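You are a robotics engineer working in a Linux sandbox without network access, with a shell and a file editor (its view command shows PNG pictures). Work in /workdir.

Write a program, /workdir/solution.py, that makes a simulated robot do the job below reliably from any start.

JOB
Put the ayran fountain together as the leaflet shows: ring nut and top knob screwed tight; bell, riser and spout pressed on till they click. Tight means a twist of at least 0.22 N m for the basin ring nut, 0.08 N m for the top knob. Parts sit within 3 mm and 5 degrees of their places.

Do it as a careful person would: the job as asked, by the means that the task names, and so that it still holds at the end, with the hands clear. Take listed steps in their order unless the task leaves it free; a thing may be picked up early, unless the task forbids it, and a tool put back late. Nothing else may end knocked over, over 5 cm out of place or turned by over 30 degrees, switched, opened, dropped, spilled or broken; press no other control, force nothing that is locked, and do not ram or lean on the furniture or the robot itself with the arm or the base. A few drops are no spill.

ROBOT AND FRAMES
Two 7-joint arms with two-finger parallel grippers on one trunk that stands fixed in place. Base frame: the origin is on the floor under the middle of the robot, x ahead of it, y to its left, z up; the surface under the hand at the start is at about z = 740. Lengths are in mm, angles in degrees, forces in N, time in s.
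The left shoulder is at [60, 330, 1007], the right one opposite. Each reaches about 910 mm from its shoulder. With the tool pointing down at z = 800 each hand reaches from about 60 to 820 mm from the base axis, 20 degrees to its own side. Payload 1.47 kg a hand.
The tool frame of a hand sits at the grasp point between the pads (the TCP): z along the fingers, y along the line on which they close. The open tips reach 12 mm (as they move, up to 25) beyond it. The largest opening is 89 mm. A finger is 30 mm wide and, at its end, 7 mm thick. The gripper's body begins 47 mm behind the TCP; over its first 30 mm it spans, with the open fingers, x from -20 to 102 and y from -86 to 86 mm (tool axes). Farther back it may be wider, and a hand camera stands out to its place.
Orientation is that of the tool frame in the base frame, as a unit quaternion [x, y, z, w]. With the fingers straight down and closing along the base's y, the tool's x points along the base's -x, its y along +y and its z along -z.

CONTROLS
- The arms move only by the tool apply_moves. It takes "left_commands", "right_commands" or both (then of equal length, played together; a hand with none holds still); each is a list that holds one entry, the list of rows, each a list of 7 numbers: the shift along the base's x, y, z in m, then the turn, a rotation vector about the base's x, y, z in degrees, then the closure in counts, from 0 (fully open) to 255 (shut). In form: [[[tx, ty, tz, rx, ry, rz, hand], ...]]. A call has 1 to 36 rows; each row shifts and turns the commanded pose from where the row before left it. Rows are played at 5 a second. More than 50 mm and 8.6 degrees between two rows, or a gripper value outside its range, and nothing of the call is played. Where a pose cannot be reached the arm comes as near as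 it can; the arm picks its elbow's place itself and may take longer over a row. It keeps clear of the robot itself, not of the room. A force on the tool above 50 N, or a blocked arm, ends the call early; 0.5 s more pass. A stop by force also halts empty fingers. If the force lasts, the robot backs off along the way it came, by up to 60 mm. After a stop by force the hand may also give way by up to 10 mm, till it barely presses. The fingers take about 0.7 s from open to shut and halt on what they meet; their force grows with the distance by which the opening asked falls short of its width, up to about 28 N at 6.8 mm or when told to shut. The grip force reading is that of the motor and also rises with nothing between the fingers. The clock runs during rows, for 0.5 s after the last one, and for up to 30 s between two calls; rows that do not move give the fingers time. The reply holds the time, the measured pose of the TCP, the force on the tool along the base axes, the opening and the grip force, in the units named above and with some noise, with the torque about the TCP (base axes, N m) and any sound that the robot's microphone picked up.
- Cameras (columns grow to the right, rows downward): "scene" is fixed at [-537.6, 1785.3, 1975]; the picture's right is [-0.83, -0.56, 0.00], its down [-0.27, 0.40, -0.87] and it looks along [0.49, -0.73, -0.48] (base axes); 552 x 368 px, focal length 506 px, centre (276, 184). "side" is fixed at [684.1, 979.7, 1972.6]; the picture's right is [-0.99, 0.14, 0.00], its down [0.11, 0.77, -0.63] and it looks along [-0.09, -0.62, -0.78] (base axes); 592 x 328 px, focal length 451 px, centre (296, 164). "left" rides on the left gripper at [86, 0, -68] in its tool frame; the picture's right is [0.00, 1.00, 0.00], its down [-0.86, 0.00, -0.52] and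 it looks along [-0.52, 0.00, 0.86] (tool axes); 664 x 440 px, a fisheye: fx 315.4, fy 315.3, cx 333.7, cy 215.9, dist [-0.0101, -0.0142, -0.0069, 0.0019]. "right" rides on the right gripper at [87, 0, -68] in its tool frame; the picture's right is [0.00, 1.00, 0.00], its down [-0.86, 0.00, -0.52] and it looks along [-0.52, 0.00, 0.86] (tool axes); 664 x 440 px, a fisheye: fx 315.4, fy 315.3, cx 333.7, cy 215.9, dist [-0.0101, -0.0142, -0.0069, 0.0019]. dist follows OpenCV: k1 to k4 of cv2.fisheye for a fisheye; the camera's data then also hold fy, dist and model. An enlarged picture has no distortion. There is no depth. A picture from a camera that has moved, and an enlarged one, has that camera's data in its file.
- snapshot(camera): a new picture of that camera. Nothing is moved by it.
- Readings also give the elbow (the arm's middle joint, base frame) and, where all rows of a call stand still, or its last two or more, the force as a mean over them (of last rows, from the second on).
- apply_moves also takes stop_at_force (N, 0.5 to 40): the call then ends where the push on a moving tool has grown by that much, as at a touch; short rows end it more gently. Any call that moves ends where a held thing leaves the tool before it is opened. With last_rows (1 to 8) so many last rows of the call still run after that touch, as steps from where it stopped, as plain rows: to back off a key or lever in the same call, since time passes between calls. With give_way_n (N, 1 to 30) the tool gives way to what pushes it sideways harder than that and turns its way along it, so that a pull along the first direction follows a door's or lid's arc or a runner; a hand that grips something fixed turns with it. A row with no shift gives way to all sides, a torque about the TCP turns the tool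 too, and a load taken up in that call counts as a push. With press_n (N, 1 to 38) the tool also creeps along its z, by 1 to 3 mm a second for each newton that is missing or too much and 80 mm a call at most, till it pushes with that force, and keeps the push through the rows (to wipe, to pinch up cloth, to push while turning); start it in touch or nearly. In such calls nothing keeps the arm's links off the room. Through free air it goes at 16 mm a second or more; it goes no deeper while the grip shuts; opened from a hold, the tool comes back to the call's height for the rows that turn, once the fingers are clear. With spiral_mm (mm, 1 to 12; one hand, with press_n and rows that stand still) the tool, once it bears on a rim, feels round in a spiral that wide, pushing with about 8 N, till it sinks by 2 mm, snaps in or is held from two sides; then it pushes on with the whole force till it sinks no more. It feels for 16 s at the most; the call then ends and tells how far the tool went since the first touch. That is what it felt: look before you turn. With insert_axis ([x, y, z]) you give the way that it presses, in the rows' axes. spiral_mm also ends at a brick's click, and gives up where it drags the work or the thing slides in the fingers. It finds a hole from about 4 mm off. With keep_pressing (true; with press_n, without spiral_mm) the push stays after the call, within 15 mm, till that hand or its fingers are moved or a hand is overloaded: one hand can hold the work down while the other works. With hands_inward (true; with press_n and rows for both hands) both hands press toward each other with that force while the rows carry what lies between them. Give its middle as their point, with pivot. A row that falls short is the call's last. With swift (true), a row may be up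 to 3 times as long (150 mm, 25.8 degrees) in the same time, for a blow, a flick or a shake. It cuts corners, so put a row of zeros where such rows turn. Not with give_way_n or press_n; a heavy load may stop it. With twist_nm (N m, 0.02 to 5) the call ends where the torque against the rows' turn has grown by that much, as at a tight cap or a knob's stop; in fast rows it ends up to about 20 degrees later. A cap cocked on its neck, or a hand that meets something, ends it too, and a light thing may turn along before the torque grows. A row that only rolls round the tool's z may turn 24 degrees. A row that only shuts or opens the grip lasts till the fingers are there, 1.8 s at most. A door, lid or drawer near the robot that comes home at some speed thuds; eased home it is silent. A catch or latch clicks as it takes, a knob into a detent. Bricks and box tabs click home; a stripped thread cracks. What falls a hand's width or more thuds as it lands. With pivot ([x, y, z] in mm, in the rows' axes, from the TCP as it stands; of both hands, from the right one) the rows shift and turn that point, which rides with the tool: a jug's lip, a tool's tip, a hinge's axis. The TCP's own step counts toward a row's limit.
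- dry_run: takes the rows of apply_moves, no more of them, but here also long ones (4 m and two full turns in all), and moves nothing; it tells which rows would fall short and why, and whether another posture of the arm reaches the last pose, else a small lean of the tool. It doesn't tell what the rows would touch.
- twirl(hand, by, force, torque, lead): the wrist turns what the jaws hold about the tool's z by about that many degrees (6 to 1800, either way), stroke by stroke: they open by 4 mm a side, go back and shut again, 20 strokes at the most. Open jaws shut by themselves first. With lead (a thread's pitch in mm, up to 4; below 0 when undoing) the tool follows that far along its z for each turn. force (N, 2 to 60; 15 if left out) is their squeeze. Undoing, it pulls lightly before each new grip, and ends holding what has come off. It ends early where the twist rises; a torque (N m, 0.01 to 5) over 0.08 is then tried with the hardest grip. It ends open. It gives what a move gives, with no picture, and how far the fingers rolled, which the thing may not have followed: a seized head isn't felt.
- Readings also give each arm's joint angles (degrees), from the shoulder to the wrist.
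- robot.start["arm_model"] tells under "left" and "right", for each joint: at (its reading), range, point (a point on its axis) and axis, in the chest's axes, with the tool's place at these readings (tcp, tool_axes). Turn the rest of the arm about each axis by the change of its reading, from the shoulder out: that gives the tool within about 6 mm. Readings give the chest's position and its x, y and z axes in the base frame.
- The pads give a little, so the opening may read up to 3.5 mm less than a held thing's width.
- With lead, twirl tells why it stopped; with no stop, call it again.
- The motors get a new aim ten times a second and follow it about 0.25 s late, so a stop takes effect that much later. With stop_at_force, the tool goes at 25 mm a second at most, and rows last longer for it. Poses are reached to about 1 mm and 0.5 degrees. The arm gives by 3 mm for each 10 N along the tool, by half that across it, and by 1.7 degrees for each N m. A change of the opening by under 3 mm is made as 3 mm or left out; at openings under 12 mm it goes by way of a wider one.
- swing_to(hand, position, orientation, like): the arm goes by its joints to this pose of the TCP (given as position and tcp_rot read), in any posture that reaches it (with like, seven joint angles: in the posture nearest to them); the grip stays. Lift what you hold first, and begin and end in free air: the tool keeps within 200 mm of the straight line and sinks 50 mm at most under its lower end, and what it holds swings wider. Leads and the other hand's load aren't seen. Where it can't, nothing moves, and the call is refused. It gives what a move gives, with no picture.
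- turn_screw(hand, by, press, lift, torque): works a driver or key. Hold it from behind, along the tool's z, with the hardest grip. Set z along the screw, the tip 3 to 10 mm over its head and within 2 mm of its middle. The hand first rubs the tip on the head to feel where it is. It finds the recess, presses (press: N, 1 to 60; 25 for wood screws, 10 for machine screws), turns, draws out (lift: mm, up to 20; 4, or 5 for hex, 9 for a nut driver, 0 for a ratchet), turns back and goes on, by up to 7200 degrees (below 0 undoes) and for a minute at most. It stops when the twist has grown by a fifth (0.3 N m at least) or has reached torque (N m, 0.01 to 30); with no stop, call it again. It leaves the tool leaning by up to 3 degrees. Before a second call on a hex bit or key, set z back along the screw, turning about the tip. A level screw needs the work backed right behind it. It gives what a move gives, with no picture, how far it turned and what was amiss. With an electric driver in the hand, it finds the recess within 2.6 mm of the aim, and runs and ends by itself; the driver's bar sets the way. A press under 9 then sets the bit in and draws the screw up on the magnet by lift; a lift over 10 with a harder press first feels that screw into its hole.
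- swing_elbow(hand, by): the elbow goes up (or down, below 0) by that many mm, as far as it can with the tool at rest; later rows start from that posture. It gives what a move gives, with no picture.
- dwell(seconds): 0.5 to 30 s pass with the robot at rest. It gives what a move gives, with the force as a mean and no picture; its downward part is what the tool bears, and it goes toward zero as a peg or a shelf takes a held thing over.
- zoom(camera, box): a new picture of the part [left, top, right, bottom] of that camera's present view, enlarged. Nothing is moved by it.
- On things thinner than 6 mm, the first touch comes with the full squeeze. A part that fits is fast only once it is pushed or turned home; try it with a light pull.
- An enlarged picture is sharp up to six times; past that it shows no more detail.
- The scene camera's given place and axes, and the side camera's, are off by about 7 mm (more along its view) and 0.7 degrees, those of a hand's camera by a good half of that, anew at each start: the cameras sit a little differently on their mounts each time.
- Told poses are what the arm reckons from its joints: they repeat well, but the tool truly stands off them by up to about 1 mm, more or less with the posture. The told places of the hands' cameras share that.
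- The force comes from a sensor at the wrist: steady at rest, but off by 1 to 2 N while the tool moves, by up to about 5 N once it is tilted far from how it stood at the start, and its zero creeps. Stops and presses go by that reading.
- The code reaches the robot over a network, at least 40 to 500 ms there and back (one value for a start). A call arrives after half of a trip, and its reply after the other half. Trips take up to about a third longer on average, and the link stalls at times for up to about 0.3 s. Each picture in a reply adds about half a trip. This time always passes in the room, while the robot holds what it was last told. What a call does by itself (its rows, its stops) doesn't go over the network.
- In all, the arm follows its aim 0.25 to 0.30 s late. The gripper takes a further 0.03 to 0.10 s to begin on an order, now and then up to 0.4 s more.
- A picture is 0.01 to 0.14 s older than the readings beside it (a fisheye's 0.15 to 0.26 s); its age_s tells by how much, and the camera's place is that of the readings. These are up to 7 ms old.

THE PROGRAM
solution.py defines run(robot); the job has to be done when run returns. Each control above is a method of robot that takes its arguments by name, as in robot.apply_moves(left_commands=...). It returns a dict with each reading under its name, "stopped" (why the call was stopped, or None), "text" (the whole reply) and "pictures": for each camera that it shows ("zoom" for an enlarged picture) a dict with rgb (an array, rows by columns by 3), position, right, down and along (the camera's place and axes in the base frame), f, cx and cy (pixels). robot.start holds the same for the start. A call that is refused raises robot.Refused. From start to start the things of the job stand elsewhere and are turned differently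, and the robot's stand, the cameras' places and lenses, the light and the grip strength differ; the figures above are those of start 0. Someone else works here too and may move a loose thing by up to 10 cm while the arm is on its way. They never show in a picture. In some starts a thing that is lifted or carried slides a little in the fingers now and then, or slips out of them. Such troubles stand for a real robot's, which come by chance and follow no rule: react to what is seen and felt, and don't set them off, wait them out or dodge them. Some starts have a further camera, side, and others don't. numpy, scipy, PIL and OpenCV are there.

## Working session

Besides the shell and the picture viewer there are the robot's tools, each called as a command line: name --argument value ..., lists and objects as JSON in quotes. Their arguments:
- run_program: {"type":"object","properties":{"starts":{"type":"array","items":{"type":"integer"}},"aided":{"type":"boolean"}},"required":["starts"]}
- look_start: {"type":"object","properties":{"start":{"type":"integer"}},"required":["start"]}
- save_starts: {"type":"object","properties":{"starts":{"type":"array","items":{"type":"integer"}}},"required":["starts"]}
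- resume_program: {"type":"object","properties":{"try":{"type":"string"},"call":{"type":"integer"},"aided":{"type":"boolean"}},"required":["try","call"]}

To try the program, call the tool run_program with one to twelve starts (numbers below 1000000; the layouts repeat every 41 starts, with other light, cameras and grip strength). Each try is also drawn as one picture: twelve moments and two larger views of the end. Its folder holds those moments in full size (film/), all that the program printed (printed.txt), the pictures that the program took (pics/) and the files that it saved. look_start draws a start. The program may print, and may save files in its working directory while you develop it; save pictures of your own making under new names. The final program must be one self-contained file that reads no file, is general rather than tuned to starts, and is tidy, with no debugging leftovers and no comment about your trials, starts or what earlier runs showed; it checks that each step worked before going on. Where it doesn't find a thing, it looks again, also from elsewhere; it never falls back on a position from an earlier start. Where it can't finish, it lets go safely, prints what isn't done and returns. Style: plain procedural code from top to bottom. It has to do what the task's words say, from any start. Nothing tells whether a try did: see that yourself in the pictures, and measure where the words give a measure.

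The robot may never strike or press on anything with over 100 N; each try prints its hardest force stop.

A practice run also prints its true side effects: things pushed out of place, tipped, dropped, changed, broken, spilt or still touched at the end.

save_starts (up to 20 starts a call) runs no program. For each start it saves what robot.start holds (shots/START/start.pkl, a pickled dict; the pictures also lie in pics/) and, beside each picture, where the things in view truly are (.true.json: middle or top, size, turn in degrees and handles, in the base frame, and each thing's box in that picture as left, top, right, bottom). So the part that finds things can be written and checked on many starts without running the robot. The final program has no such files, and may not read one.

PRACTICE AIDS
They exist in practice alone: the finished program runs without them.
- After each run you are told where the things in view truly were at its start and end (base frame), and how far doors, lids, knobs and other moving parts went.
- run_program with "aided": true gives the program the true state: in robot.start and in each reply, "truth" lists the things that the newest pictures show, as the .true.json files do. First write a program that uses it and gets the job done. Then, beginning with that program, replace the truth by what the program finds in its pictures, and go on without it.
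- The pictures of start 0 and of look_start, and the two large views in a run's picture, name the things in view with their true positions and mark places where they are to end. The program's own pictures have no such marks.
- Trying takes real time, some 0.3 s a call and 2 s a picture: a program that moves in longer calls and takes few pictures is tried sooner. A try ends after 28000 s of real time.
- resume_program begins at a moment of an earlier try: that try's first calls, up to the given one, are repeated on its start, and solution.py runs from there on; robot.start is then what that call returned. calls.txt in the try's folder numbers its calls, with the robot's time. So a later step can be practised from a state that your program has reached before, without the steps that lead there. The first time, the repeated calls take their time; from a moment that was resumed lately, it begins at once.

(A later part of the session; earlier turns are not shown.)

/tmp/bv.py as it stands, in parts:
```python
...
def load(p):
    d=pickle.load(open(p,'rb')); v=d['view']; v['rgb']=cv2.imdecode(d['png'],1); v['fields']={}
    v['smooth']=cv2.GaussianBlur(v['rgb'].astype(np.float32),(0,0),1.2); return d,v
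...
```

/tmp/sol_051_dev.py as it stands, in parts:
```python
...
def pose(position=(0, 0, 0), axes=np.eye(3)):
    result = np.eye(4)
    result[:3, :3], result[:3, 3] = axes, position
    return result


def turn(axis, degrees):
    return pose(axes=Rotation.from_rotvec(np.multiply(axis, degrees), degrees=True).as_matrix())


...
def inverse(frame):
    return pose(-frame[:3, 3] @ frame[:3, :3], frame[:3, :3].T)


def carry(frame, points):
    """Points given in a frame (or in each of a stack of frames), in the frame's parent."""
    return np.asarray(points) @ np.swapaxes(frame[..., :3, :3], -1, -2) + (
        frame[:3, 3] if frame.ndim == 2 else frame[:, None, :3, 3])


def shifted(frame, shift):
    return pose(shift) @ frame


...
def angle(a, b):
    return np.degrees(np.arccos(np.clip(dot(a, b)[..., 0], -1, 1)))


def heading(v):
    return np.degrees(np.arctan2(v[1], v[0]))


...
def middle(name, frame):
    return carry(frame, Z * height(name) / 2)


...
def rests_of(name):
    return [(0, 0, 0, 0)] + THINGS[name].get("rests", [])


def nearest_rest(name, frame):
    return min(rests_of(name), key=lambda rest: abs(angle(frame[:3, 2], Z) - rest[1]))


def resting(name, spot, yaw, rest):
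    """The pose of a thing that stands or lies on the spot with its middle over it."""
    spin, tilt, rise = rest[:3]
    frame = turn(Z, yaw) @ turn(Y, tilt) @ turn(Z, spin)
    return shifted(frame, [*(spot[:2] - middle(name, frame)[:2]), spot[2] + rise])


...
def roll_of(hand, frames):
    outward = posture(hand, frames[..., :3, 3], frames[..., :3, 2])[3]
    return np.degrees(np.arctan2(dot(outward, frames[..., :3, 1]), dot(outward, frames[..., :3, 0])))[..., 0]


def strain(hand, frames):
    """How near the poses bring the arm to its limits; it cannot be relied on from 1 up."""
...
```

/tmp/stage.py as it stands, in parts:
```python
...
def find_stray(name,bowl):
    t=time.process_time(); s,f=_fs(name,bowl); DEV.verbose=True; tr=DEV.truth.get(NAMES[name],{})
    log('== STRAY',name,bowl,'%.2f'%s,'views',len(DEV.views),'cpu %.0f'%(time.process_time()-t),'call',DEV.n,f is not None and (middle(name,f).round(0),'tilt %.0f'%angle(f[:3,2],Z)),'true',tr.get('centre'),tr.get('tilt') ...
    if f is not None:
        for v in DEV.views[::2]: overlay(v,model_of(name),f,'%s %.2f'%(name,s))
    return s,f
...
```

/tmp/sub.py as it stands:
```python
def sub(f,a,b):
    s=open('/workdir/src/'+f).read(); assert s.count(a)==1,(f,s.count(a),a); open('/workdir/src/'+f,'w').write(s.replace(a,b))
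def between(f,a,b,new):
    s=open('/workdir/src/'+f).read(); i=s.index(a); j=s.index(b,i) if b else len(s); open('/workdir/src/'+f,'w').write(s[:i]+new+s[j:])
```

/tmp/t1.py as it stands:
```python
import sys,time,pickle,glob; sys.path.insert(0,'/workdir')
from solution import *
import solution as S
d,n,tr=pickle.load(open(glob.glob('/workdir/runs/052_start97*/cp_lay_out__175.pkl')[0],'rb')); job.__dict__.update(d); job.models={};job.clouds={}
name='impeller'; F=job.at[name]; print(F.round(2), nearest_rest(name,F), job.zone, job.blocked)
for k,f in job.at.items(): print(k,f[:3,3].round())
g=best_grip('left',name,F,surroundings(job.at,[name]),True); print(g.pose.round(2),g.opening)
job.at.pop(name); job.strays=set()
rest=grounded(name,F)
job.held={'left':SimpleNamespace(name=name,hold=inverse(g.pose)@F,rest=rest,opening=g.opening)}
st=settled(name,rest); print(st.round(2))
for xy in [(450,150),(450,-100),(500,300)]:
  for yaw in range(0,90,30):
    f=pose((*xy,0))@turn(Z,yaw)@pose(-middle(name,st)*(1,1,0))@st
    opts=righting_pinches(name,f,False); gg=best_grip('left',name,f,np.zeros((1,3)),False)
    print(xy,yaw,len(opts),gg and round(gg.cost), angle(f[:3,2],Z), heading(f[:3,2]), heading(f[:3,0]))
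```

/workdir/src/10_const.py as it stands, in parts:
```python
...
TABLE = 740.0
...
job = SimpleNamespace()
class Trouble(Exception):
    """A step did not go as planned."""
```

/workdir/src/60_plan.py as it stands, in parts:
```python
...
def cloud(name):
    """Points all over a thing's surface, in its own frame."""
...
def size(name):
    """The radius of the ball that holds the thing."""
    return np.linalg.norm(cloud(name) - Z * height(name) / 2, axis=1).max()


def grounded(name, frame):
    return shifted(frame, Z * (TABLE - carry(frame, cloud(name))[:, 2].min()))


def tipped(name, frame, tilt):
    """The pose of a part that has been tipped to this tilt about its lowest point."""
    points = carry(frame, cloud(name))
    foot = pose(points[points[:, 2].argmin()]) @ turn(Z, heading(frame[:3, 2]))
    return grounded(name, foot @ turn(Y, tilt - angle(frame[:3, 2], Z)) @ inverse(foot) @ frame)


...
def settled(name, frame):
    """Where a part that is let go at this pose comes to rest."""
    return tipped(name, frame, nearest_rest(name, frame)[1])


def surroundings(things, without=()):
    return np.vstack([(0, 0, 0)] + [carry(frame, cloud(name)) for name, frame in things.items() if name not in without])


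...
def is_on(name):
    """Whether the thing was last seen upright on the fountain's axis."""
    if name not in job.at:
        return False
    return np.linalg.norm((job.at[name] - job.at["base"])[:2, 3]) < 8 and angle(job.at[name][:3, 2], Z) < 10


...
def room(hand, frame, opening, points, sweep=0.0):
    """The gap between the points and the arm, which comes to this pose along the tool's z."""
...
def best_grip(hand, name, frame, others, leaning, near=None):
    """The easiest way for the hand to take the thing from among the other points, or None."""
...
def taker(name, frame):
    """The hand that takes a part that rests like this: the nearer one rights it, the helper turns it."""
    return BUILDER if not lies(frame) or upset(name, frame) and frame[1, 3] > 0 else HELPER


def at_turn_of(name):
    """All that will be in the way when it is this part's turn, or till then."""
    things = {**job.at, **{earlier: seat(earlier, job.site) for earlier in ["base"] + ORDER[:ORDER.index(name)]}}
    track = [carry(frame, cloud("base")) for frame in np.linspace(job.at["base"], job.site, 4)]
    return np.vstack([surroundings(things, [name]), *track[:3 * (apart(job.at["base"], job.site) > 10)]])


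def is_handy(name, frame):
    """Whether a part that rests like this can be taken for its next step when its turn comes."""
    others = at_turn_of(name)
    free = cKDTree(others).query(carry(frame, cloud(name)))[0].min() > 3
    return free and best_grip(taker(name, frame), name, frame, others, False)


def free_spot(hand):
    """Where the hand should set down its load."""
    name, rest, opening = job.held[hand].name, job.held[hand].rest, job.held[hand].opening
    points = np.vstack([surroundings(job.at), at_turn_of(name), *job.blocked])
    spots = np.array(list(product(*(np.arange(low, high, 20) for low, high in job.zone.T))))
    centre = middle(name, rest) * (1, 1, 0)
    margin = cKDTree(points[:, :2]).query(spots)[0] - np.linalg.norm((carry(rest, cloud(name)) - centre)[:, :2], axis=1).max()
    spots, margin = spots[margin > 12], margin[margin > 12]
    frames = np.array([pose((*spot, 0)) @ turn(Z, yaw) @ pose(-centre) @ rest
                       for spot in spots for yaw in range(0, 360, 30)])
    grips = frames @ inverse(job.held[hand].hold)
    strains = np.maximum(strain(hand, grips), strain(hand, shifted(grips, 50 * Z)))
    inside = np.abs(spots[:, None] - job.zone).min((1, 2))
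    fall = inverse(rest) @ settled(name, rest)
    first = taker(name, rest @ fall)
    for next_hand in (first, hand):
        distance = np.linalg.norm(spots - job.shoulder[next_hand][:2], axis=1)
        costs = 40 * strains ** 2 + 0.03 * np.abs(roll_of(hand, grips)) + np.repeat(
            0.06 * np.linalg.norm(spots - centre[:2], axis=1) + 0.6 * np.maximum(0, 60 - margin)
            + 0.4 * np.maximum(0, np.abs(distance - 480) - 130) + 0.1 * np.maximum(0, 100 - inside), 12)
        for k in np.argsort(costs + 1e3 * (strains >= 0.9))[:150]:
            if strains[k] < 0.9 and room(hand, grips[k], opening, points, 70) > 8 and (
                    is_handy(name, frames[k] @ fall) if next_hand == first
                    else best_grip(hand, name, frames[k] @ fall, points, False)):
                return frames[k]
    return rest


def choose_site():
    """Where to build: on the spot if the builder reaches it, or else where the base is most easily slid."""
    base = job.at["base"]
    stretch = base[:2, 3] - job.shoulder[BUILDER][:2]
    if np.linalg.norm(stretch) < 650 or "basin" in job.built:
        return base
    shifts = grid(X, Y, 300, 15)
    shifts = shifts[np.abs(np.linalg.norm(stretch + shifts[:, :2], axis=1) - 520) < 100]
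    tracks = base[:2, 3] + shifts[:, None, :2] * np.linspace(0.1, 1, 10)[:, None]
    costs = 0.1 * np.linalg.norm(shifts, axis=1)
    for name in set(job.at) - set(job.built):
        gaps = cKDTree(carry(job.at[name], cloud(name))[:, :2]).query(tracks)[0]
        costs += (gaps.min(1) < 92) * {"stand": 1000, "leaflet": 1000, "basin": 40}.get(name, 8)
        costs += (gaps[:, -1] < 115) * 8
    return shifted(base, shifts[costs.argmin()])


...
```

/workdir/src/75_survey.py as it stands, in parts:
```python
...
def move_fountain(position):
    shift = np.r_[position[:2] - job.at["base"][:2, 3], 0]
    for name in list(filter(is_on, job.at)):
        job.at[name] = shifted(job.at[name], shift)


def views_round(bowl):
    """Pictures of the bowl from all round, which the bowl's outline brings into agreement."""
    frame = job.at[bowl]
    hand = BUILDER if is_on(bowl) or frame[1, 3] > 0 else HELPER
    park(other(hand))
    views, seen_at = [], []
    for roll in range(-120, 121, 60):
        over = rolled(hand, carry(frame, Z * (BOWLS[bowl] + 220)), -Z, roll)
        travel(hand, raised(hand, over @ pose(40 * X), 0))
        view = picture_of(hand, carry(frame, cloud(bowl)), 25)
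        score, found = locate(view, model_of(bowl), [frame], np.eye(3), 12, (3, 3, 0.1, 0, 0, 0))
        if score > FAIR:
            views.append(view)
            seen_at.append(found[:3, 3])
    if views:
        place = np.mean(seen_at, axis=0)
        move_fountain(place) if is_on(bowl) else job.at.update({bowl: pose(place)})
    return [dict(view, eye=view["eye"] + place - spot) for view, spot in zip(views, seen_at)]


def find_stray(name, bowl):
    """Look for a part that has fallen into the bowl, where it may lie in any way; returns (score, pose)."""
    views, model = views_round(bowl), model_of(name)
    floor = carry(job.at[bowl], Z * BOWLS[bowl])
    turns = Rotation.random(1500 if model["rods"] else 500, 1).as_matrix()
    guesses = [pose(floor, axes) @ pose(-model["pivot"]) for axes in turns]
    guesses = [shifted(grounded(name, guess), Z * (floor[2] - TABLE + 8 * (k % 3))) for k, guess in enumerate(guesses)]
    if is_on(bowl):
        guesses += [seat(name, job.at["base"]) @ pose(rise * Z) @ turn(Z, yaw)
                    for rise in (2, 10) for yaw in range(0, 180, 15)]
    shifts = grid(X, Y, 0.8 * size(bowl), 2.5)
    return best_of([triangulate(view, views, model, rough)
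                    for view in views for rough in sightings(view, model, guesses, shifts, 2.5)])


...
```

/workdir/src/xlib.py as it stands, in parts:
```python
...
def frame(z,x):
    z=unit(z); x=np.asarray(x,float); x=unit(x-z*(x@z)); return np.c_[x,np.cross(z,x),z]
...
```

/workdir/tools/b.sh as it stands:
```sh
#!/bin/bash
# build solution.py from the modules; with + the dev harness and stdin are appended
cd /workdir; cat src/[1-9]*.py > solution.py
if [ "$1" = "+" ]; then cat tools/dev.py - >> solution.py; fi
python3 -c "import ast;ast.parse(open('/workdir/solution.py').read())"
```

```bash
cd /workdir; cat > /tmp/e.py <<'E'
exec(open('/tmp/sub.py').read())
sub('60_plan.py','''    """Where a part that is let go at this pose comes to rest."""
    return tipped(name, frame, nearest_rest(name, frame)[1])
''','''    """Where a part that is let go at this pose comes to rest."""
    rest = nearest_rest(name, frame)
    spot = np.r_[middle(name, tipped(name, frame, rest[1]))[:2], TABLE]
    axis = 2 if 0 < rest[1] < 170 else 0
    return resting(name, spot, heading(frame[:3, axis]) - heading(resting(name, spot, 0, rest)[:3, axis]), rest)
''')
between('60_plan.py','def free_spot(hand):','def choose_site():','''def free_spot(hand):
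    """Where the hand should set down its load, if possible so that it can be taken there for its next step."""
    name, rest, opening = job.held[hand].name, job.held[hand].rest, job.held[hand].opening
    points = np.vstack([surroundings(job.at), at_turn_of(name), *job.blocked])
    centre = middle(name, rest) * (1, 1, 0)
    radius = np.linalg.norm((carry(rest, cloud(name)) - centre)[:, :2], axis=1).max()
    spots = np.array([centre[:2], *product(*(np.arange(low, high, 20) for low, high in job.zone.T))])
    margin = cKDTree(points[:, :2]).query(spots)[0] - radius
    wide = margin > min(12, margin.max() - 5)
    spots, margin = spots[wide], margin[wide]
    frames = np.array([pose((*spot, 0)) @ turn(Z, yaw) @ pose(-centre) @ rest
                       for spot in spots for yaw in range(0, 360, 30)])
    grips = frames @ inverse(job.held[hand].hold)
    strains = np.maximum(strain(hand, grips), strain(hand, shifted(grips, 50 * Z)))
    inside = np.abs(spots[:, None] - job.zone).min((1, 2))
    fall = inverse(rest) @ settled(name, rest)
    first, clear = taker(name, rest @ fall), []
    for next_hand in (first, hand):
        distance = np.linalg.norm(spots - job.shoulder[next_hand][:2], axis=1)
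        costs = 40 * strains ** 2 + 0.03 * np.abs(roll_of(hand, grips)) + np.repeat(
            0.06 * np.linalg.norm(spots - centre[:2], axis=1) + 0.6 * np.maximum(0, 60 - margin)
            + 0.4 * np.maximum(0, np.abs(distance - 480) - 130) + 0.1 * np.maximum(0, 100 - inside), 12)
        for k in np.argsort(costs + 1e3 * (strains >= 0.9))[:150]:
            if strains[k] < 0.9 and room(hand, grips[k], opening, points, 70) > 8:
                clear.append(frames[k])
                if (is_handy(name, frames[k] @ fall) if next_hand == first
                        else best_grip(hand, name, frames[k] @ fall, points, False)):
                    return frames[k]
    if not clear:
        raise Trouble("no free spot for the %s" % name)
    return clear[0]


''')
sub('75_survey.py','''    guesses = [shifted(grounded(name, guess), Z * (floor[2] - TABLE + 8 * (k % 3))) for k, guess in enumerate(guesses)]
''','''    guesses = [shifted(grounded(name, guess), Z * (floor[2] - TABLE + size(name) * (k % 4) / 3))
               for k, guess in enumerate(guesses)]
''')
sub('75_survey.py','Rotation.random(1500 if model["rods"] else 500, 1)','Rotation.random(1500 if model["rods"] else 700, 1)')
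sub('75_survey.py','''        move_fountain(place) if is_on(bowl) else job.at.update({bowl: pose(place)})
''','''        if is_on(bowl):
            move_fountain(place)
        else:
            job.at[bowl] = pose(place)
''')
E
python3 /tmp/e.py; tools/b.sh; cat /tmp/bv.py; cat >> /tmp/t1.py <<'E'
t=time.time(); sp=free_spot('left'); print(sp.round(1), time.time()-t, bool(is_handy(name,settled(name,sp))))
E
python3 /tmp/t1.py | tail -16
```

```text
import pickle,sys,cv2,numpy as np
sys.path.insert(0,'/workdir')
import solution as S
from solution import *
job.models={};job.clouds={}
def load(p):
    d=pickle.load(open(p,'rb')); v=d['view']; v['rgb']=cv2.imdecode(d['png'],1); v['fields']={}
    v['smooth']=cv2.GaussianBlur(v['rgb'].astype(np.float32),(0,0),1.2); return d,v
def draw(view,model,frame,path):
    im=view['rgb'].copy(); p,_=outline(view,model,frame)
    for u,v in project(view,p):
        if abs(u)<3000 and abs(v)<3000: cv2.circle(im,(int(u*16),int(v*16)),20,(0,255,255),-1,cv2.LINE_AA,4)
    cv2.imwrite(path,im[...,::-1])
stand [654. -74. 740.]
bell [550. -99. 740.]
riser [ 612. -203.  758.]
knob [ 454. -217.  751.]
gasket [611.  91. 790.]
basin [611.  91. 799.]
ring nut [611.  91. 802.]
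impeller [564.  62. 820.]
[[ 9.8000e-01  2.1000e-01  1.0000e-02  5.7372e+02]
 [ 2.1000e-01 -9.8000e-01 -0.0000e+00  6.3710e+01]
 [ 0.0000e+00  1.0000e-02 -1.0000e+00  8.3536e+02]
 [ 0.0000e+00  0.0000e+00  0.0000e+00  1.0000e+00]] 49
[[ 8.4000e-01 -5.4000e-01 -1.0000e-02  5.6416e+02]
 [-5.4000e-01 -8.4000e-01 -0.0000e+00  6.1480e+01]
 [-1.0000e-02  1.0000e-02 -1.0000e+00  7.5800e+02]
 [ 0.0000e+00  0.0000e+00  0.0000e+00  1.0000e+00]]Traceback (most recent call last):
  File "/tmp/t1.py", line 15, in <module>
    opts=righting_pinches(name,f,False); gg=best_grip('left',name,f,np.zeros((1,3)),False)
                                            ~~~~~~~~~^^^^^^^^^^^^^^^^^^^^^^^^^^^^^^^^^^^^^
  File "/workdir/solution.py", line 911, in best_grip
    gap = min(room(hand, grip, thickness + spare, others, 70),
              ~~~~^^^^^^^^^^^^^^^^^^^^^^^^^^^^^^^^^^^^^^^^^^^
  File "/workdir/solution.py", line 789, in room
    arm = min(np.linalg.norm(points - wrist + back * forearm, axis=1).min() for back in (0, 90)) - 70
          ~~~^^^^^^^^^^^^^^^^^^^^^^^^^^^^^^^^^^^^^^^^^^^^^^^^^^^^^^^^^^^^^^^^^^^^^^^^^^^^^^^^^^^
  File "/workdir/solution.py", line 789, in <genexpr>
    arm = min(np.linalg.norm(points - wrist + back * forearm, axis=1).min() for back in (0, 90)) - 70
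              ~~~~~~~~~~~~~~~~~~~~~~~~~~~~~~~~~~~~~~~~~~~~~~~~~~~~~~~~~~~^^
    return umr_minimum(a, axis, None, out, keepdims, initial, where)
ValueError: zero-size array to reduction operation minimum which has no identity
```

```bash
cd /workdir; cat > /tmp/e.py <<'E'
exec(open('/tmp/sub.py').read())
sub('60_plan.py','''    arm = min(np.linalg.norm(points - wrist + back * forearm, axis=1).min() for back in (0, 90)) - 70
''','''    arm = min(np.linalg.norm(points - wrist + back * forearm, axis=1).min(initial=600) for back in (0, 90)) - 70
''')
E
python3 /tmp/e.py; tools/b.sh; python3 /tmp/t1.py | tail -14
cat > /tmp/t2.py <<'E'
exec(open('/tmp/bv.py').read())
import glob,time
NAMES={"base":"fountain base","gasket":"basin gasket","basin":"copper basin","ring nut":"basin ring nut","impeller":"pump impeller","bell":"pump bell","riser":"riser tube","dish":"foam dish","spout":"twin spout","knob":"top knob"}
job.shoulder={'left':np.array([60,330,1007.]),'right':np.array([60,-330,1007.])}
for p in sys.argv[1:]:
    d=pickle.load(open(glob.glob('/workdir/runs/'+p)[0],'rb')); vs=[]
    for v in d['views']:
        v['rgb']=cv2.imdecode(v.pop('png'),1); v['fields']={}; v['smooth']=cv2.GaussianBlur(v['rgb'].astype(np.float32),(0,0),1.2); vs.append(v)
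    job.at=d['at']; S.views_round=lambda b: vs; name=d['name']; t=time.time()
    s,f=S.find_stray(name,d['bowl']); tr=d['truth'][NAMES[name]]
    job.strays={name}; job.at.pop(name,None)
    g=f is not None and best_grip('left',name,f,surroundings(job.at),True)
    print(p,name,'%.2f'%s,f is not None and (middle(name,f).round(),round(angle(f[:3,2],Z))),tr['centre'],tr['tilt'],'%.0fs'%(time.time()-t),g and (round(g.cost),round(angle(g.pose[:3,2],-Z)),g.thickness),flush=True)
E
(python3 /tmp/t2.py '052_start103*/s_474.pkl' '052_start103*/s_517.pkl' '052_start92*/s_325.pkl' '052_start101*/s_176.pkl' > /tmp/a.txt & python3 /tmp/t2.py '052_start101*/s_277.pkl' '052_start103*/s_407.pkl' '052_start103*/s_215.pkl' '052_start90*/s_355.pkl' > /tmp/b.txt; wait; cat /tmp/a.txt /tmp/b.txt)
```

```text
 [ 0.0000e+00  0.0000e+00  0.0000e+00  1.0000e+00]]
(450, 150) 0 105 1 179.49999999999943 -167.62485242860708 -32.625943273234846
(450, 150) 30 105 -7 179.49999999999943 -137.62485242860708 -2.62594327323485
(450, 150) 60 105 -14 179.49999999999943 -107.6248524286071 27.37405672676514
(450, -100) 0 105 -18 179.49999999999943 -167.62485242860708 -32.625943273234846
(450, -100) 30 105 -20 179.49999999999943 -137.62485242860708 -2.62594327323485
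(450, -100) 60 105 -20 179.49999999999943 -107.6248524286071 27.37405672676514
(500, 300) 0 105 3 179.49999999999943 -167.62485242860708 -32.625943273234846
(500, 300) 30 105 -2 179.49999999999943 -137.62485242860708 -2.62594327323485
(500, 300) 60 105 -11 179.49999999999943 -107.6248524286071 27.37405672676514
[[ -0.   -1.   -0.  452.9]
 [ -1.    0.   -0.  -22.6]
 [  0.    0.   -1.  758.1]
 [  0.    0.    0.    1. ]] 0.15261125564575195 True
052_start103*/s_474.pkl dish 0.83 (array([614.,  64., 874.]), 13) [615.0, 65.0, 875.0] 13 135s (-25, 3, 25)
052_start103*/s_517.pkl dish 0.83 (array([614.,  64., 874.]), 13) [615.0, 65.0, 875.0] 13 143s (-25, 3, 25)
052_start92*/s_325.pkl dish 0.28 (array([713., 155., 852.]), 101) [594.0, 66.0, 843.0] 137 144s (33, 23, 25)
052_start101*/s_176.pkl bell 0.88 (array([592., 132., 831.]), 84) [592.0, 133.0, 831.0] 84 108s (-19, 4, 53)
052_start101*/s_277.pkl riser 0.67 (array([638., 119., 815.]), 96) [638.0, 120.0, 815.0] 96 112s (19, 10, 4)
052_start103*/s_407.pkl riser 0.41 (array([646., 136., 824.]), 148) [609.0, 111.0, 848.0] 0 112s None
052_start103*/s_215.pkl ring nut 0.87 (array([664., 148., 809.]), 2) [665.0, 148.0, 810.0] 0 151s (-10, 2, 42.6)
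052_start90*/s_355.pkl spout 0.69 (array([390.,  10., 912.]), 55) [390.0, 10.0, 913.0] 54 142s (2, 5, 28)
```

```bash
cd /workdir; grep -n "def find_stray" -A16 src/75_survey.py; grep -n "^def turn" -A4 src/20_geom.py; grep -n "^def middle" -A3 src/20_geom.py; grep -n "Rotation" src/*.py | cut -c1-140
```

```text
97:def find_stray(name, bowl):
98-    """Look for a part that has fallen into the bowl, where it may lie in any way; returns (score, pose)."""
99-    views, model = views_round(bowl), model_of(name)
100-    floor = carry(job.at[bowl], Z * BOWLS[bowl])
101-    turns = Rotation.random(1500 if model["rods"] else 700, 1).as_matrix()
102-    guesses = [pose(floor, axes) @ pose(-model["pivot"]) for axes in turns]
103-    guesses = [shifted(grounded(name, guess), Z * (floor[2] - TABLE + size(name) * (k % 4) / 3))
104-               for k, guess in enumerate(guesses)]
105-    if is_on(bowl):
106-        guesses += [seat(name, job.at["base"]) @ pose(rise * Z) @ turn(Z, yaw)
107-                    for rise in (2, 10) for yaw in range(0, 180, 15)]
108-    shifts = grid(X, Y, 0.8 * size(bowl), 2.5)
109-    return best_of([triangulate(view, views, model, rough)
110-                    for view in views for rough in sightings(view, model, guesses, shifts, 2.5)])
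111-
112-
113-def survey():
16:def turn(axis, degrees):
17-    return pose(axes=Rotation.from_rotvec(np.multiply(axis, degrees), degrees=True).as_matrix())
18-
19-
20-def aimed(position, z, x):
--
45:def turn_between(a, b):
46-    """The rotation vector that takes pose a's axes to pose b's."""
47-    return Rotation.from_matrix(b[:3, :3] @ a[:3, :3].T).as_rotvec(degrees=True)
48-
49-
62:def middle(name, frame):
63-    return carry(frame, Z * height(name) / 2)
64-
65-
src/10_const.py:14:from scipy.spatial.transform import Rotation
src/20_geom.py:17:    return pose(axes=Rotation.from_rotvec(np.multiply(axis, degrees), degrees=True).as_matrix())
src/20_geom.py:47:    return Rotation.from_matrix(b[:3, :3] @ a[:3, :3].T).as_rotvec(degrees=True)
src/30_motion.py:16:    return pose(job.reading[hand + "_position"], Rotation.from_quat(job.reading[hand + "_tcp_rot"]).as_matrix())
src/30_motion.py:150:         orientation=Rotation.from_matrix(goal[:3, :3]).as_quat().tolist())
src/50_camera.py:4:    return pose(picture["position"], Rotation.from_matrix(axes).as_matrix())
src/75_survey.py:101:    turns = Rotation.random(1500 if model["rods"] else 700, 1).as_matrix()
src/xlib.py:2:from scipy.spatial.transform import Rotation as Rot
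```

```bash
cd /workdir; cat > /tmp/e.py <<'E'
exec(open('/tmp/sub.py').read())
between('75_survey.py','''    turns = Rotation.random(''','''    if is_on(bowl):
        guesses += [seat''','''    guesses = [resting(name, floor, yaw, rest) for rest in rests_of(name) for yaw in range(0, 360, 12)]
    for yaw, tilt, level, spin in qmc.Halton(4, scramble=False).random(1400 if model["rods"] else 700):
        frame = turn(Z, 360 * yaw) @ turn(Y, np.degrees(np.arccos(1 - 2 * tilt))) @ turn(Z, 360 * spin)
        frame = grounded(name, pose(floor) @ frame @ pose(-model["pivot"]))
        guesses.append(shifted(frame, Z * (floor[2] - TABLE + size(name) * level ** 2)))
''')
sub('10_const.py','from scipy.spatial.transform import Rotation\n','from scipy.spatial.transform import Rotation\nfrom scipy.stats import qmc\n')
E
python3 /tmp/e.py; tools/b.sh; export OMP_NUM_THREADS=1 OPENBLAS_NUM_THREADS=1
(timeout 570 python3 /tmp/t2.py '052_start103*/s_474.pkl' '052_start92*/s_325.pkl' '052_start101*/s_176.pkl' '052_start103*/s_297.pkl' > /tmp/a.txt & timeout 570 python3 /tmp/t2.py '052_start101*/s_277.pkl' '052_start103*/s_407.pkl' '052_start103*/s_215.pkl' '052_start90*/s_355.pkl' > /tmp/b.txt; wait; cat /tmp/a.txt /tmp/b.txt)
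```

```text
052_start103*/s_474.pkl dish 0.83 (array([614.,  64., 874.]), 13) [615.0, 65.0, 875.0] 13 84s (-25, 3, 25)
052_start92*/s_325.pkl dish 0.73 (array([594.,  66., 842.]), 137) [594.0, 66.0, 843.0] 137 74s None
052_start101*/s_176.pkl bell 0.88 (array([592., 132., 831.]), 84) [592.0, 133.0, 831.0] 84 76s (-17, 5, 53)
052_start103*/s_297.pkl impeller 0.87 (array([ 442., -148.,  780.]), 0) [442.0, -148.0, 781.0] 0 76s (-12, 0, 17)
052_start101*/s_277.pkl riser 0.66 (array([638., 119., 815.]), 96) [638.0, 120.0, 815.0] 96 67s (20, 11, 4)
052_start103*/s_407.pkl riser 0.76 (array([608., 111., 848.]), 1) [609.0, 111.0, 848.0] 0 78s (-29, 1, 16.4)
052_start103*/s_215.pkl ring nut 0.87 (array([664., 148., 809.]), 2) [665.0, 148.0, 810.0] 0 99s (-10, 2, 42.6)
052_start90*/s_355.pkl spout 0.69 (array([390.,  10., 912.]), 55) [390.0, 10.0, 913.0] 54 76s (2, 5, 28)
```

```bash
cd /workdir; ls runs/052_start101*/cp_lay*; cat > /tmp/t3.py <<'E'
import sys,time,pickle,glob; sys.path.insert(0,'/workdir')
from solution import *
p=sorted(glob.glob('/workdir/runs/052_start101*/cp_lay_out__*.pkl'),key=lambda s:int(s.split('_')[-1][:-4]))[-1]
d,n,tr=pickle.load(open(p,'rb')); job.__dict__.update(d); job.models={};job.clouds={}
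name='spout'; F=job.at[name]; print(p,middle(name,F).round(),angle(F[:3,2],Z),heading(F[:3,2]),job.at['base'][:3,3],tr['twin spout'])
for st in (set(),{name}):
  job.strays=st
  for h in('left','right'):
    t=time.time(); g=best_grip(h,name,F,surroundings(job.at,[name]),True); print(st,h,g and (round(g.cost),round(angle(g.pose[:3,2],-Z)),g.thickness,g.opening),round(time.time()-t))
E
python3 /tmp/t3.py
```

```text
runs/052_start101/cp_lay_out__176.pkl
runs/052_start101/cp_lay_out__277.pkl
runs/052_start101/cp_lay_out__37.pkl
runs/052_start101/cp_lay_out__456.pkl
/workdir/runs/052_start101/cp_lay_out__456.pkl [613.  54. 754.] 90.00000000080836 -134.48338798268304 [638.37357571 158.44238332 740.        ] {'name': 'twin spout', 'centre': [613.0, 52.0, 755.0], 'size': [90.0, 28.0, 36.0], 'yaw': -45.0, 'tilt': 109, 'foot_top_z': [728.0, 782.0]}
set() left None 0
set() right None 0
{'spout'} left None 0
{'spout'} right None 0
```

```bash
cd /workdir; grep -h "basin ring nut" runs/0[345]*/printed.txt | head -3 | cut -c1-200; grep -l "relocate .* ring nut False" runs/*/log.txt; sed -n 1,228p src/80_build.py
```

```text
runs/047_start12/log.txt
# ------------------------------------------------------------------ building
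def look_at_host(name):
    """Measure the part that takes the held one, and with it where the fountain stands."""
    host = THINGS[name]["host"]
    near_top = np.linalg.norm(cloud(host) - Z * height(host), axis=1) < (200 if name in ("gasket", "basin") else 50)
    view = picture_of(BUILDER, carry(job.at[host], cloud(host)[near_top]), 10,
                      [(name, load_pose(BUILDER))] + all_but(host))
    score, found = locate(view, model_of(host), [job.at[host]], np.eye(3), 7, (2, 2, 0.5, 0, 0, 2), 0.7)
    if score < FAIR:
        raise Trouble("the %s is not where it was" % host)
    move_fountain(found[:3, 3])


def look_at_shaft():
    """Measure how the square shaft is turned, and with it the base."""
    base = job.at["base"]
    park(HELPER)
    travel(BUILDER, rolled(BUILDER, base[:3, 3] + 150 * Z, -Z, 0))
    view = picture_of(BUILDER, carry(base, [82 * Z, 96 * Z]), 12)
    guesses = [base @ turn(Z, yaw) for yaw in range(-45, 45, 5)]
    score, found = locate(view, dict(model_of("shaft"), profile=[]), guesses, np.eye(3), 3, (1, 1, 0.3, 0, 0, 3), 0.3)
    if score < FAIR:
        raise Trouble("the shaft cannot be made out")
    job.at["base"] = pose(base[:3, 3], found[:3, :3])


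def seating_turn(name):
    """The turn about the fountain's axis at which the arm can best set the part in its place."""
    hold, points = job.held[BUILDER].hold, surroundings(job.at, job.built)
    options = []
    for yaw in range(0, 360, 90 if name == "impeller" else 15):
        low = seat(name, job.at["base"]) @ turn(Z, yaw) @ inverse(hold)
        high = shifted(low, Z * (THINGS[name]["entry"] + 30))
        cost = (25 * max(strain(BUILDER, low), strain(BUILDER, high)) ** 2 + 0.03 * abs(roll_of(BUILDER, low))
                + 3 * max(0, 20 - room(BUILDER, low, width(BUILDER), points)))
        options.append((-cost, turn(Z, yaw)))
    return best_of(options)[1]


def line_up(name):
    """Bring the held part over its place till it nearly meets the fountain; returns that place."""
    spin, entry = seating_turn(name), THINGS[name]["entry"]
    aside = {"basin": 140, "dish": 50}.get(name, 25)
    hover = shifted(seat(name, job.at["base"]) @ spin, Z * (entry + 38)) @ inverse(job.held[BUILDER].hold)
    travel(BUILDER, raised(BUILDER, shifted(hover, -aside * hover[:3, 0]), 0))
    if not look_in_hand(BUILDER):
        raise Trouble("the %s does not sit in the fingers as it should" % name)
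    look_at_host(name)
    place = seat(name, job.at["base"]) @ spin
    goal = place @ inverse(job.held[BUILDER].hold)
    line(BUILDER, shifted(goal, Z * (entry + 25)), step=12)
    line(BUILDER, shifted(goal, Z * (entry + 4)), step=5, rest=2, stop_at_force=5)
    settle(BUILDER, shifted(goal, Z * (entry + 4)))
    check_load(BUILDER)
    return place


def above(place):
    """How far the held part is above its place."""
    return load_pose(BUILDER)[2, 3] - place[2, 3]


def lower(name, place):
    """Lower the held part till it just bears; tells whether it went on that far."""
    bearing = THINGS[name].get("thread", (1.7 * ("clicks" in THINGS[name]),))[0]
    depth = max(0, above(place) - bearing + 0.7)
    count = int(depth / 1.5) + 1
    play(BUILDER, [[0, 0, -depth / count / 1000, 0, 0, 0]] * count, 2, stop_at_force=9 if name == "basin" else 5)
    return above(place) < bearing + 2


def relax():
    """Bring the commanded pose, which a push has led deeper, back to the tool."""
    swing(BUILDER, tool(BUILDER), joints(BUILDER))


def press(push, **options):
    play(BUILDER, [], 8, press_n=push, insert_axis=[0, 0, -1], **options)
    relax()


def set_on(name):
    """Set the held part on the fountain, feeling for the way in where it catches; returns its place."""
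    for feeling in [dict(give_way_n=1.5), dict(spiral_mm=3)] * 2:
        place = line_up(name)
        if lower(name, place):
            return place
        press(8, **feeling)
        if lower(name, place):
            return place
        lift(BUILDER, THINGS[name]["entry"] + 20 - above(place))
    raise Trouble("the %s does not go on" % name)


def snap_back():
    """Try a column that may be loose with a light pull; if it comes along, push it straight home."""
    start, idle = tool(BUILDER), force(BUILDER)
    line(BUILDER, shifted(start, 7 * Z), step=1, rest=2, stop_at_force=6.5)
    job.loose = int(tool(BUILDER)[2, 3] > start[2, 3] + 1)
    for _ in range(45):
        push = force(BUILDER) - idle
        if not job.loose or push[2] > 33:
            break
        sideways = 0.7 * ((start - tool(BUILDER))[:3, 3] + push / SWAY)[:2]
        play(BUILDER, [[*sideways / 1000, -0.0015, *0.5 * turn_between(tool(BUILDER), start)]], 3)
    relax()


def grip_stud(place):
    """The spout would slide through the pads, so the fingers go up to its stud and press on its top."""
    set_opening(BUILDER, THINGS["spout"]["grip"][0] + 10)
    goal = aimed(carry(place, Z * (29.5 + tip(6))), -Z, tool(BUILDER)[:3, 0])
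    line(BUILDER, goal, step=8, rest=2)
    settle(BUILDER, goal)
    set_opening(BUILDER, 0)


def press_home():
    """Press harder and harder till the part clicks; tells whether the whole column is then fast."""
    job.loose += 1
    for push in (20, 26, 33):
        if job.loose:
            press(push, give_way_n=1.5)
    for _ in range(4):
        if job.loose:
            snap_back()
    return not job.loose


def screw_nut(place):
    """Screw the ring nut tight; the tool creeps up it, so it is set right again before each run of strokes."""
    thickness, low, _ = THINGS["ring nut"]["grip"]
    length, twist = THINGS["ring nut"]["thread"]
    for thread_left in (length, length / 2, 0, 0, 0, 0):
        grip = aimed(carry(place, Z * (thread_left + low + 2.2 + tip(thickness))), -Z, tool(BUILDER)[:3, 0])
        if apart(tool(BUILDER), grip) > 1.5 or angle(tool(BUILDER)[:3, 2], -Z) > 1.5:
            set_opening(BUILDER, thickness + 12)
            line(BUILDER, grip, step=3, rest=2, stop_at_force=8)
            settle(BUILDER, grip)
        twirled = call("twirl", hand=BUILDER, by=1800, force=20, torque=twist, lead=1)
        if "torque asked for" in twirled["text"] and width(BUILDER) > thickness:
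            return True
    return False


def roll_wrist(position, roll, swivel=0):
    """Turn the builder's last joint alone; rows would stir the whole arm, and a jolt springs the bell off."""
    like = np.add([*joints(BUILDER)[:6], roll], (0, 0, swivel, 0, 0, 0, 0))
    swing(BUILDER, aimed(position, -Z, (tool(BUILDER) @ turn(Z, joints(BUILDER)[6] - roll))[:3, 0]), like)


def side_push():
    """The level force on the builder's tool, reckoned from the torque at its wrist, which reads far steadier."""
    return force(BUILDER) * (1, 1, 0) + np.cross(Z, job.reading[BUILDER + "_ft_torque"]) / 0.142


def felt_axis(position, idle):
    """The position, moved toward where the pads feel the knob."""
    closing = tool(BUILDER)[:3, 1]
    push = (side_push() - idle) @ closing
    offset = (tool(BUILDER)[:3, 3] - position) @ closing + push / 5
    return position + 0.7 * offset * closing * (abs(push) > 0.3 and not job.loose)


def touch_knob(position, roll):
    """Shut the fingers lightly on the knob, anew if they push it aside; returns its axis and the idle side push."""
    thickness = THINGS["knob"]["grip"][0]
    for attempt in range(8):
        if width(BUILDER) < thickness + 4:
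            set_opening(BUILDER, thickness + 9)
        roll_wrist(position, roll, 8 * (-1) ** attempt * (attempt > 0))
        if attempt < 6 and abs(carry(inverse(tool(BUILDER)), position)[1]) > 0.35 + 0.05 * attempt:
            continue
        idle = side_push()
        set_opening(BUILDER, thickness - 1)
        position = felt_axis(position, idle)
        if np.linalg.norm(side_push() - idle) < 1.2:
            break
    return position, idle


def screw_knob(place):
    """Run the knob down its thread with a light grip, which lets it centre itself, then twist it tight."""
    thickness = THINGS["knob"]["grip"][0]
    position = carry(place, Z * (6.5 + tip(thickness)))
    position = touch_knob(position, 60)[0]
    for count, strokes in enumerate((8, 2, 3, 3, 3)):
        for _ in range(strokes):
            position, idle = touch_knob(position, 150)
            if count > 1:
                set_opening(BUILDER, 0)
            for roll in (60, -40, -150):
                roll_wrist(position, roll)
                position = felt_axis(position, idle)
        for _ in range(6):
            position = touch_knob(position, 0)[0]
            set_opening(BUILDER, 0)
            if job.loose:
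                snap_back()
                continue
            twisted = play(BUILDER, [[0, 0, 0, 0, 0, -4]] * 8, twist_nm=THINGS["knob"]["thread"][1])
            if not job.loose:
                break
        if not job.loose and "torque grew" in twisted["text"]:
            return True
    return False


def fasten(name, place):
    """Screw or press the part home if it needs that; tells whether it is fast."""
    if name == "ring nut":
        return screw_nut(place)
    if name == "knob":
        return screw_knob(place) and not job.loose
    if name == "spout":
        grip_stud(place)
    return "clicks" not in THINGS[name] or press_home()


def check_seat(name, place):
    """Look at the part that was just let go; it has to sit level and all the way down."""
    view = picture_of(BUILDER, carry(place, cloud(name)), 10, all_but(name))
    guesses = [shifted(place, z * Z) for z in np.arange(-1, THINGS[name]["entry"] + 5)]
    score, found = locate(view, model_of(name), guesses, np.eye(3), 0, (0.3, 0.3, 2, 1.5, 1.5, 3), 0.25)
    if score < FAIR:
        del job.at[name]
        raise Trouble("the %s is not on the fountain" % name)
    if apart(found, place) > 2.8 or angle(found[:3, 2], Z) > 4.5:
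```

```bash
cd /workdir; grep -n "ring nut" runs/047_start12/log.txt | cut -c1-170 | head -30; tail -30 runs/047_start12/printed.txt | cut -c1-200
```

```text
44:18 FIT scan ['ring nut'] 0.06 at [727.4  24.6 740. ] moved [ 0.4  9.5 -0. ] [-0.  0. -0.]
45:18 FIT scan ['ring nut'] 0.03 at [722.   26.  760.8] moved [ 2.  14.8 -0. ] [  0.   -0.  -28.2]
46:18 FIT scan ['ring nut'] 0.32 at [722.7   1.3 760.8] moved [-4.8 -5.9 -0. ] [-0.  -0.  29.2]
47:18 FIT scan ['ring nut'] 0.22 at [727.4   5.9 760.8] moved [-7.  -6.2 -0. ] [  0.    0.  -29.1]
48:18 FIT scan ['ring nut'] 0.03 at [744.3  20.6 760.8] moved [10.9  0.8 -0. ] [  0.   -0.  -28.3]
49:18 FIT scan ['ring nut'] 0.17 at [715.4  13.9 760.8] moved [-11.1  -9.1  -0. ] [ 0.   0.  21.7]
50:18 FIT scan ['ring nut'] 0.32 at [711.8  13.3 760.8] moved [-8.3 -5.6  0. ] [  0.    0.  -28.3]
87:25 FIT scan ['ring nut'] 0.07 at [ 968.5 -668.7  740. ] moved [8.3 5.7 0. ] [-0.  0. -0.]
88:25 FIT scan ['ring nut'] 0.48 at [ 943.3 -673.6  760.8] moved [-9.9  4.6  0. ] [ 0.  -0.  15.3]
89:25 FIT scan ['ring nut'] 0.13 at [ 966.8 -689.   760.8] moved [ 6.1 -6.7 -0. ] [  0.   -0.  -28.6]
90:25 FIT scan ['ring nut'] 0.09 at [ 966.1 -668.6  760.8] moved [-1.5  8.8  0. ] [ 0.   0.  21.4]
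91:25 FIT scan ['ring nut'] 0.49 at [ 956.3 -664.   760.8] moved [-10.3   5.7   0. ] [ 0.  -0.   8.1]
92:25 FIT scan ['ring nut'] 0.14 at [ 967.5 -669.2  760.8] moved [ 7.8 -2.7 -0. ] [ -0.    0.  -28.6]
93:25 FIT scan ['ring nut'] 0.09 at [ 962.6 -662.4  760.8] moved [ 9.4  8.2 -0. ] [  0.    0.  -20.8]
126:34 FIT scan ['ring nut'] 0.81 at [448.7 372.2 739.9] moved [-1.8 -0.9 -0.1] [-0. -0.  0.]
127:34 FIT scan ['ring nut'] 0.19 at [450.4 377.7 760.8] moved [6.8 8.5 0. ] [ 0.  -0.  -8.4]
128:34 FIT scan ['ring nut'] 0.25 at [451.4 365.1 760.8] moved [ 0.4  0.  -0. ] [ 0.   0.  14.8]
129:34 FIT scan ['ring nut'] 0.20 at [450.9 367.4 760.8] moved [-7.1 -2.7  0. ] [ -0.  -0. -29.]
130:34 FIT scan ['ring nut'] 0.15 at [458.4 370.1 760.8] moved [ 1.4 -7.6  0. ] [ 0.  -0.  21.8]
131:34 FIT scan ['ring nut'] 0.26 at [450.7 368.2 760.8] moved [  0.7 -12.8  -0. ] [-0.  -0.  21.4]
132:34 FIT scan ['ring nut'] 0.22 at [443.4 380.5 760.8] moved [-0.2  3.6  0. ] [ -0.   -0.  -29.4]
142:CMP ring nut err [ 1.7  1.2 -0.1]  yaw 0 true -172.0
146:>> pick left ring nut True call 36
149:39 FIT look_closely ['ring nut'] 0.69 at [446.5 369.9 740.7] moved [-2.2 -2.3  0.8] [-0. -0.  0.]
249:107 FIT scan ['ring nut'] 0.24 at [ 524.  -223.1  740. ] moved [ 5.6 -0.5 -0. ] [0. 0. 0.]
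250:107 FIT scan ['ring nut'] 0.18 at [ 521.1 -224.1  760.8] moved [9.6 2.3 0. ] [-0.   0.  22.2]
251:107 FIT scan ['ring nut'] 0.13 at [ 517.1 -220.7  760.8] moved [-1.9  9.9 -0. ] [ -0.    0.  -28.6]
252:107 FIT scan ['ring nut'] 0.12 at [ 517.6 -235.1  760.8] moved [-8.2 -9.5  0. ] [ 0.   0.  -7.5]
253:107 FIT scan ['ring nut'] 0.16 at [ 532.7 -212.9  760.8] moved [ 7.8  5.  -0. ] [-0.   0.   0.8]
254:107 FIT scan ['ring nut'] 0.15 at [ 530.2 -210.   760.8] moved [12.2  4.7 -0. ] [  0.  -0. -29.]
Starting over: the ring nut is not as it was
Starting over: the ring nut is not as it was
```

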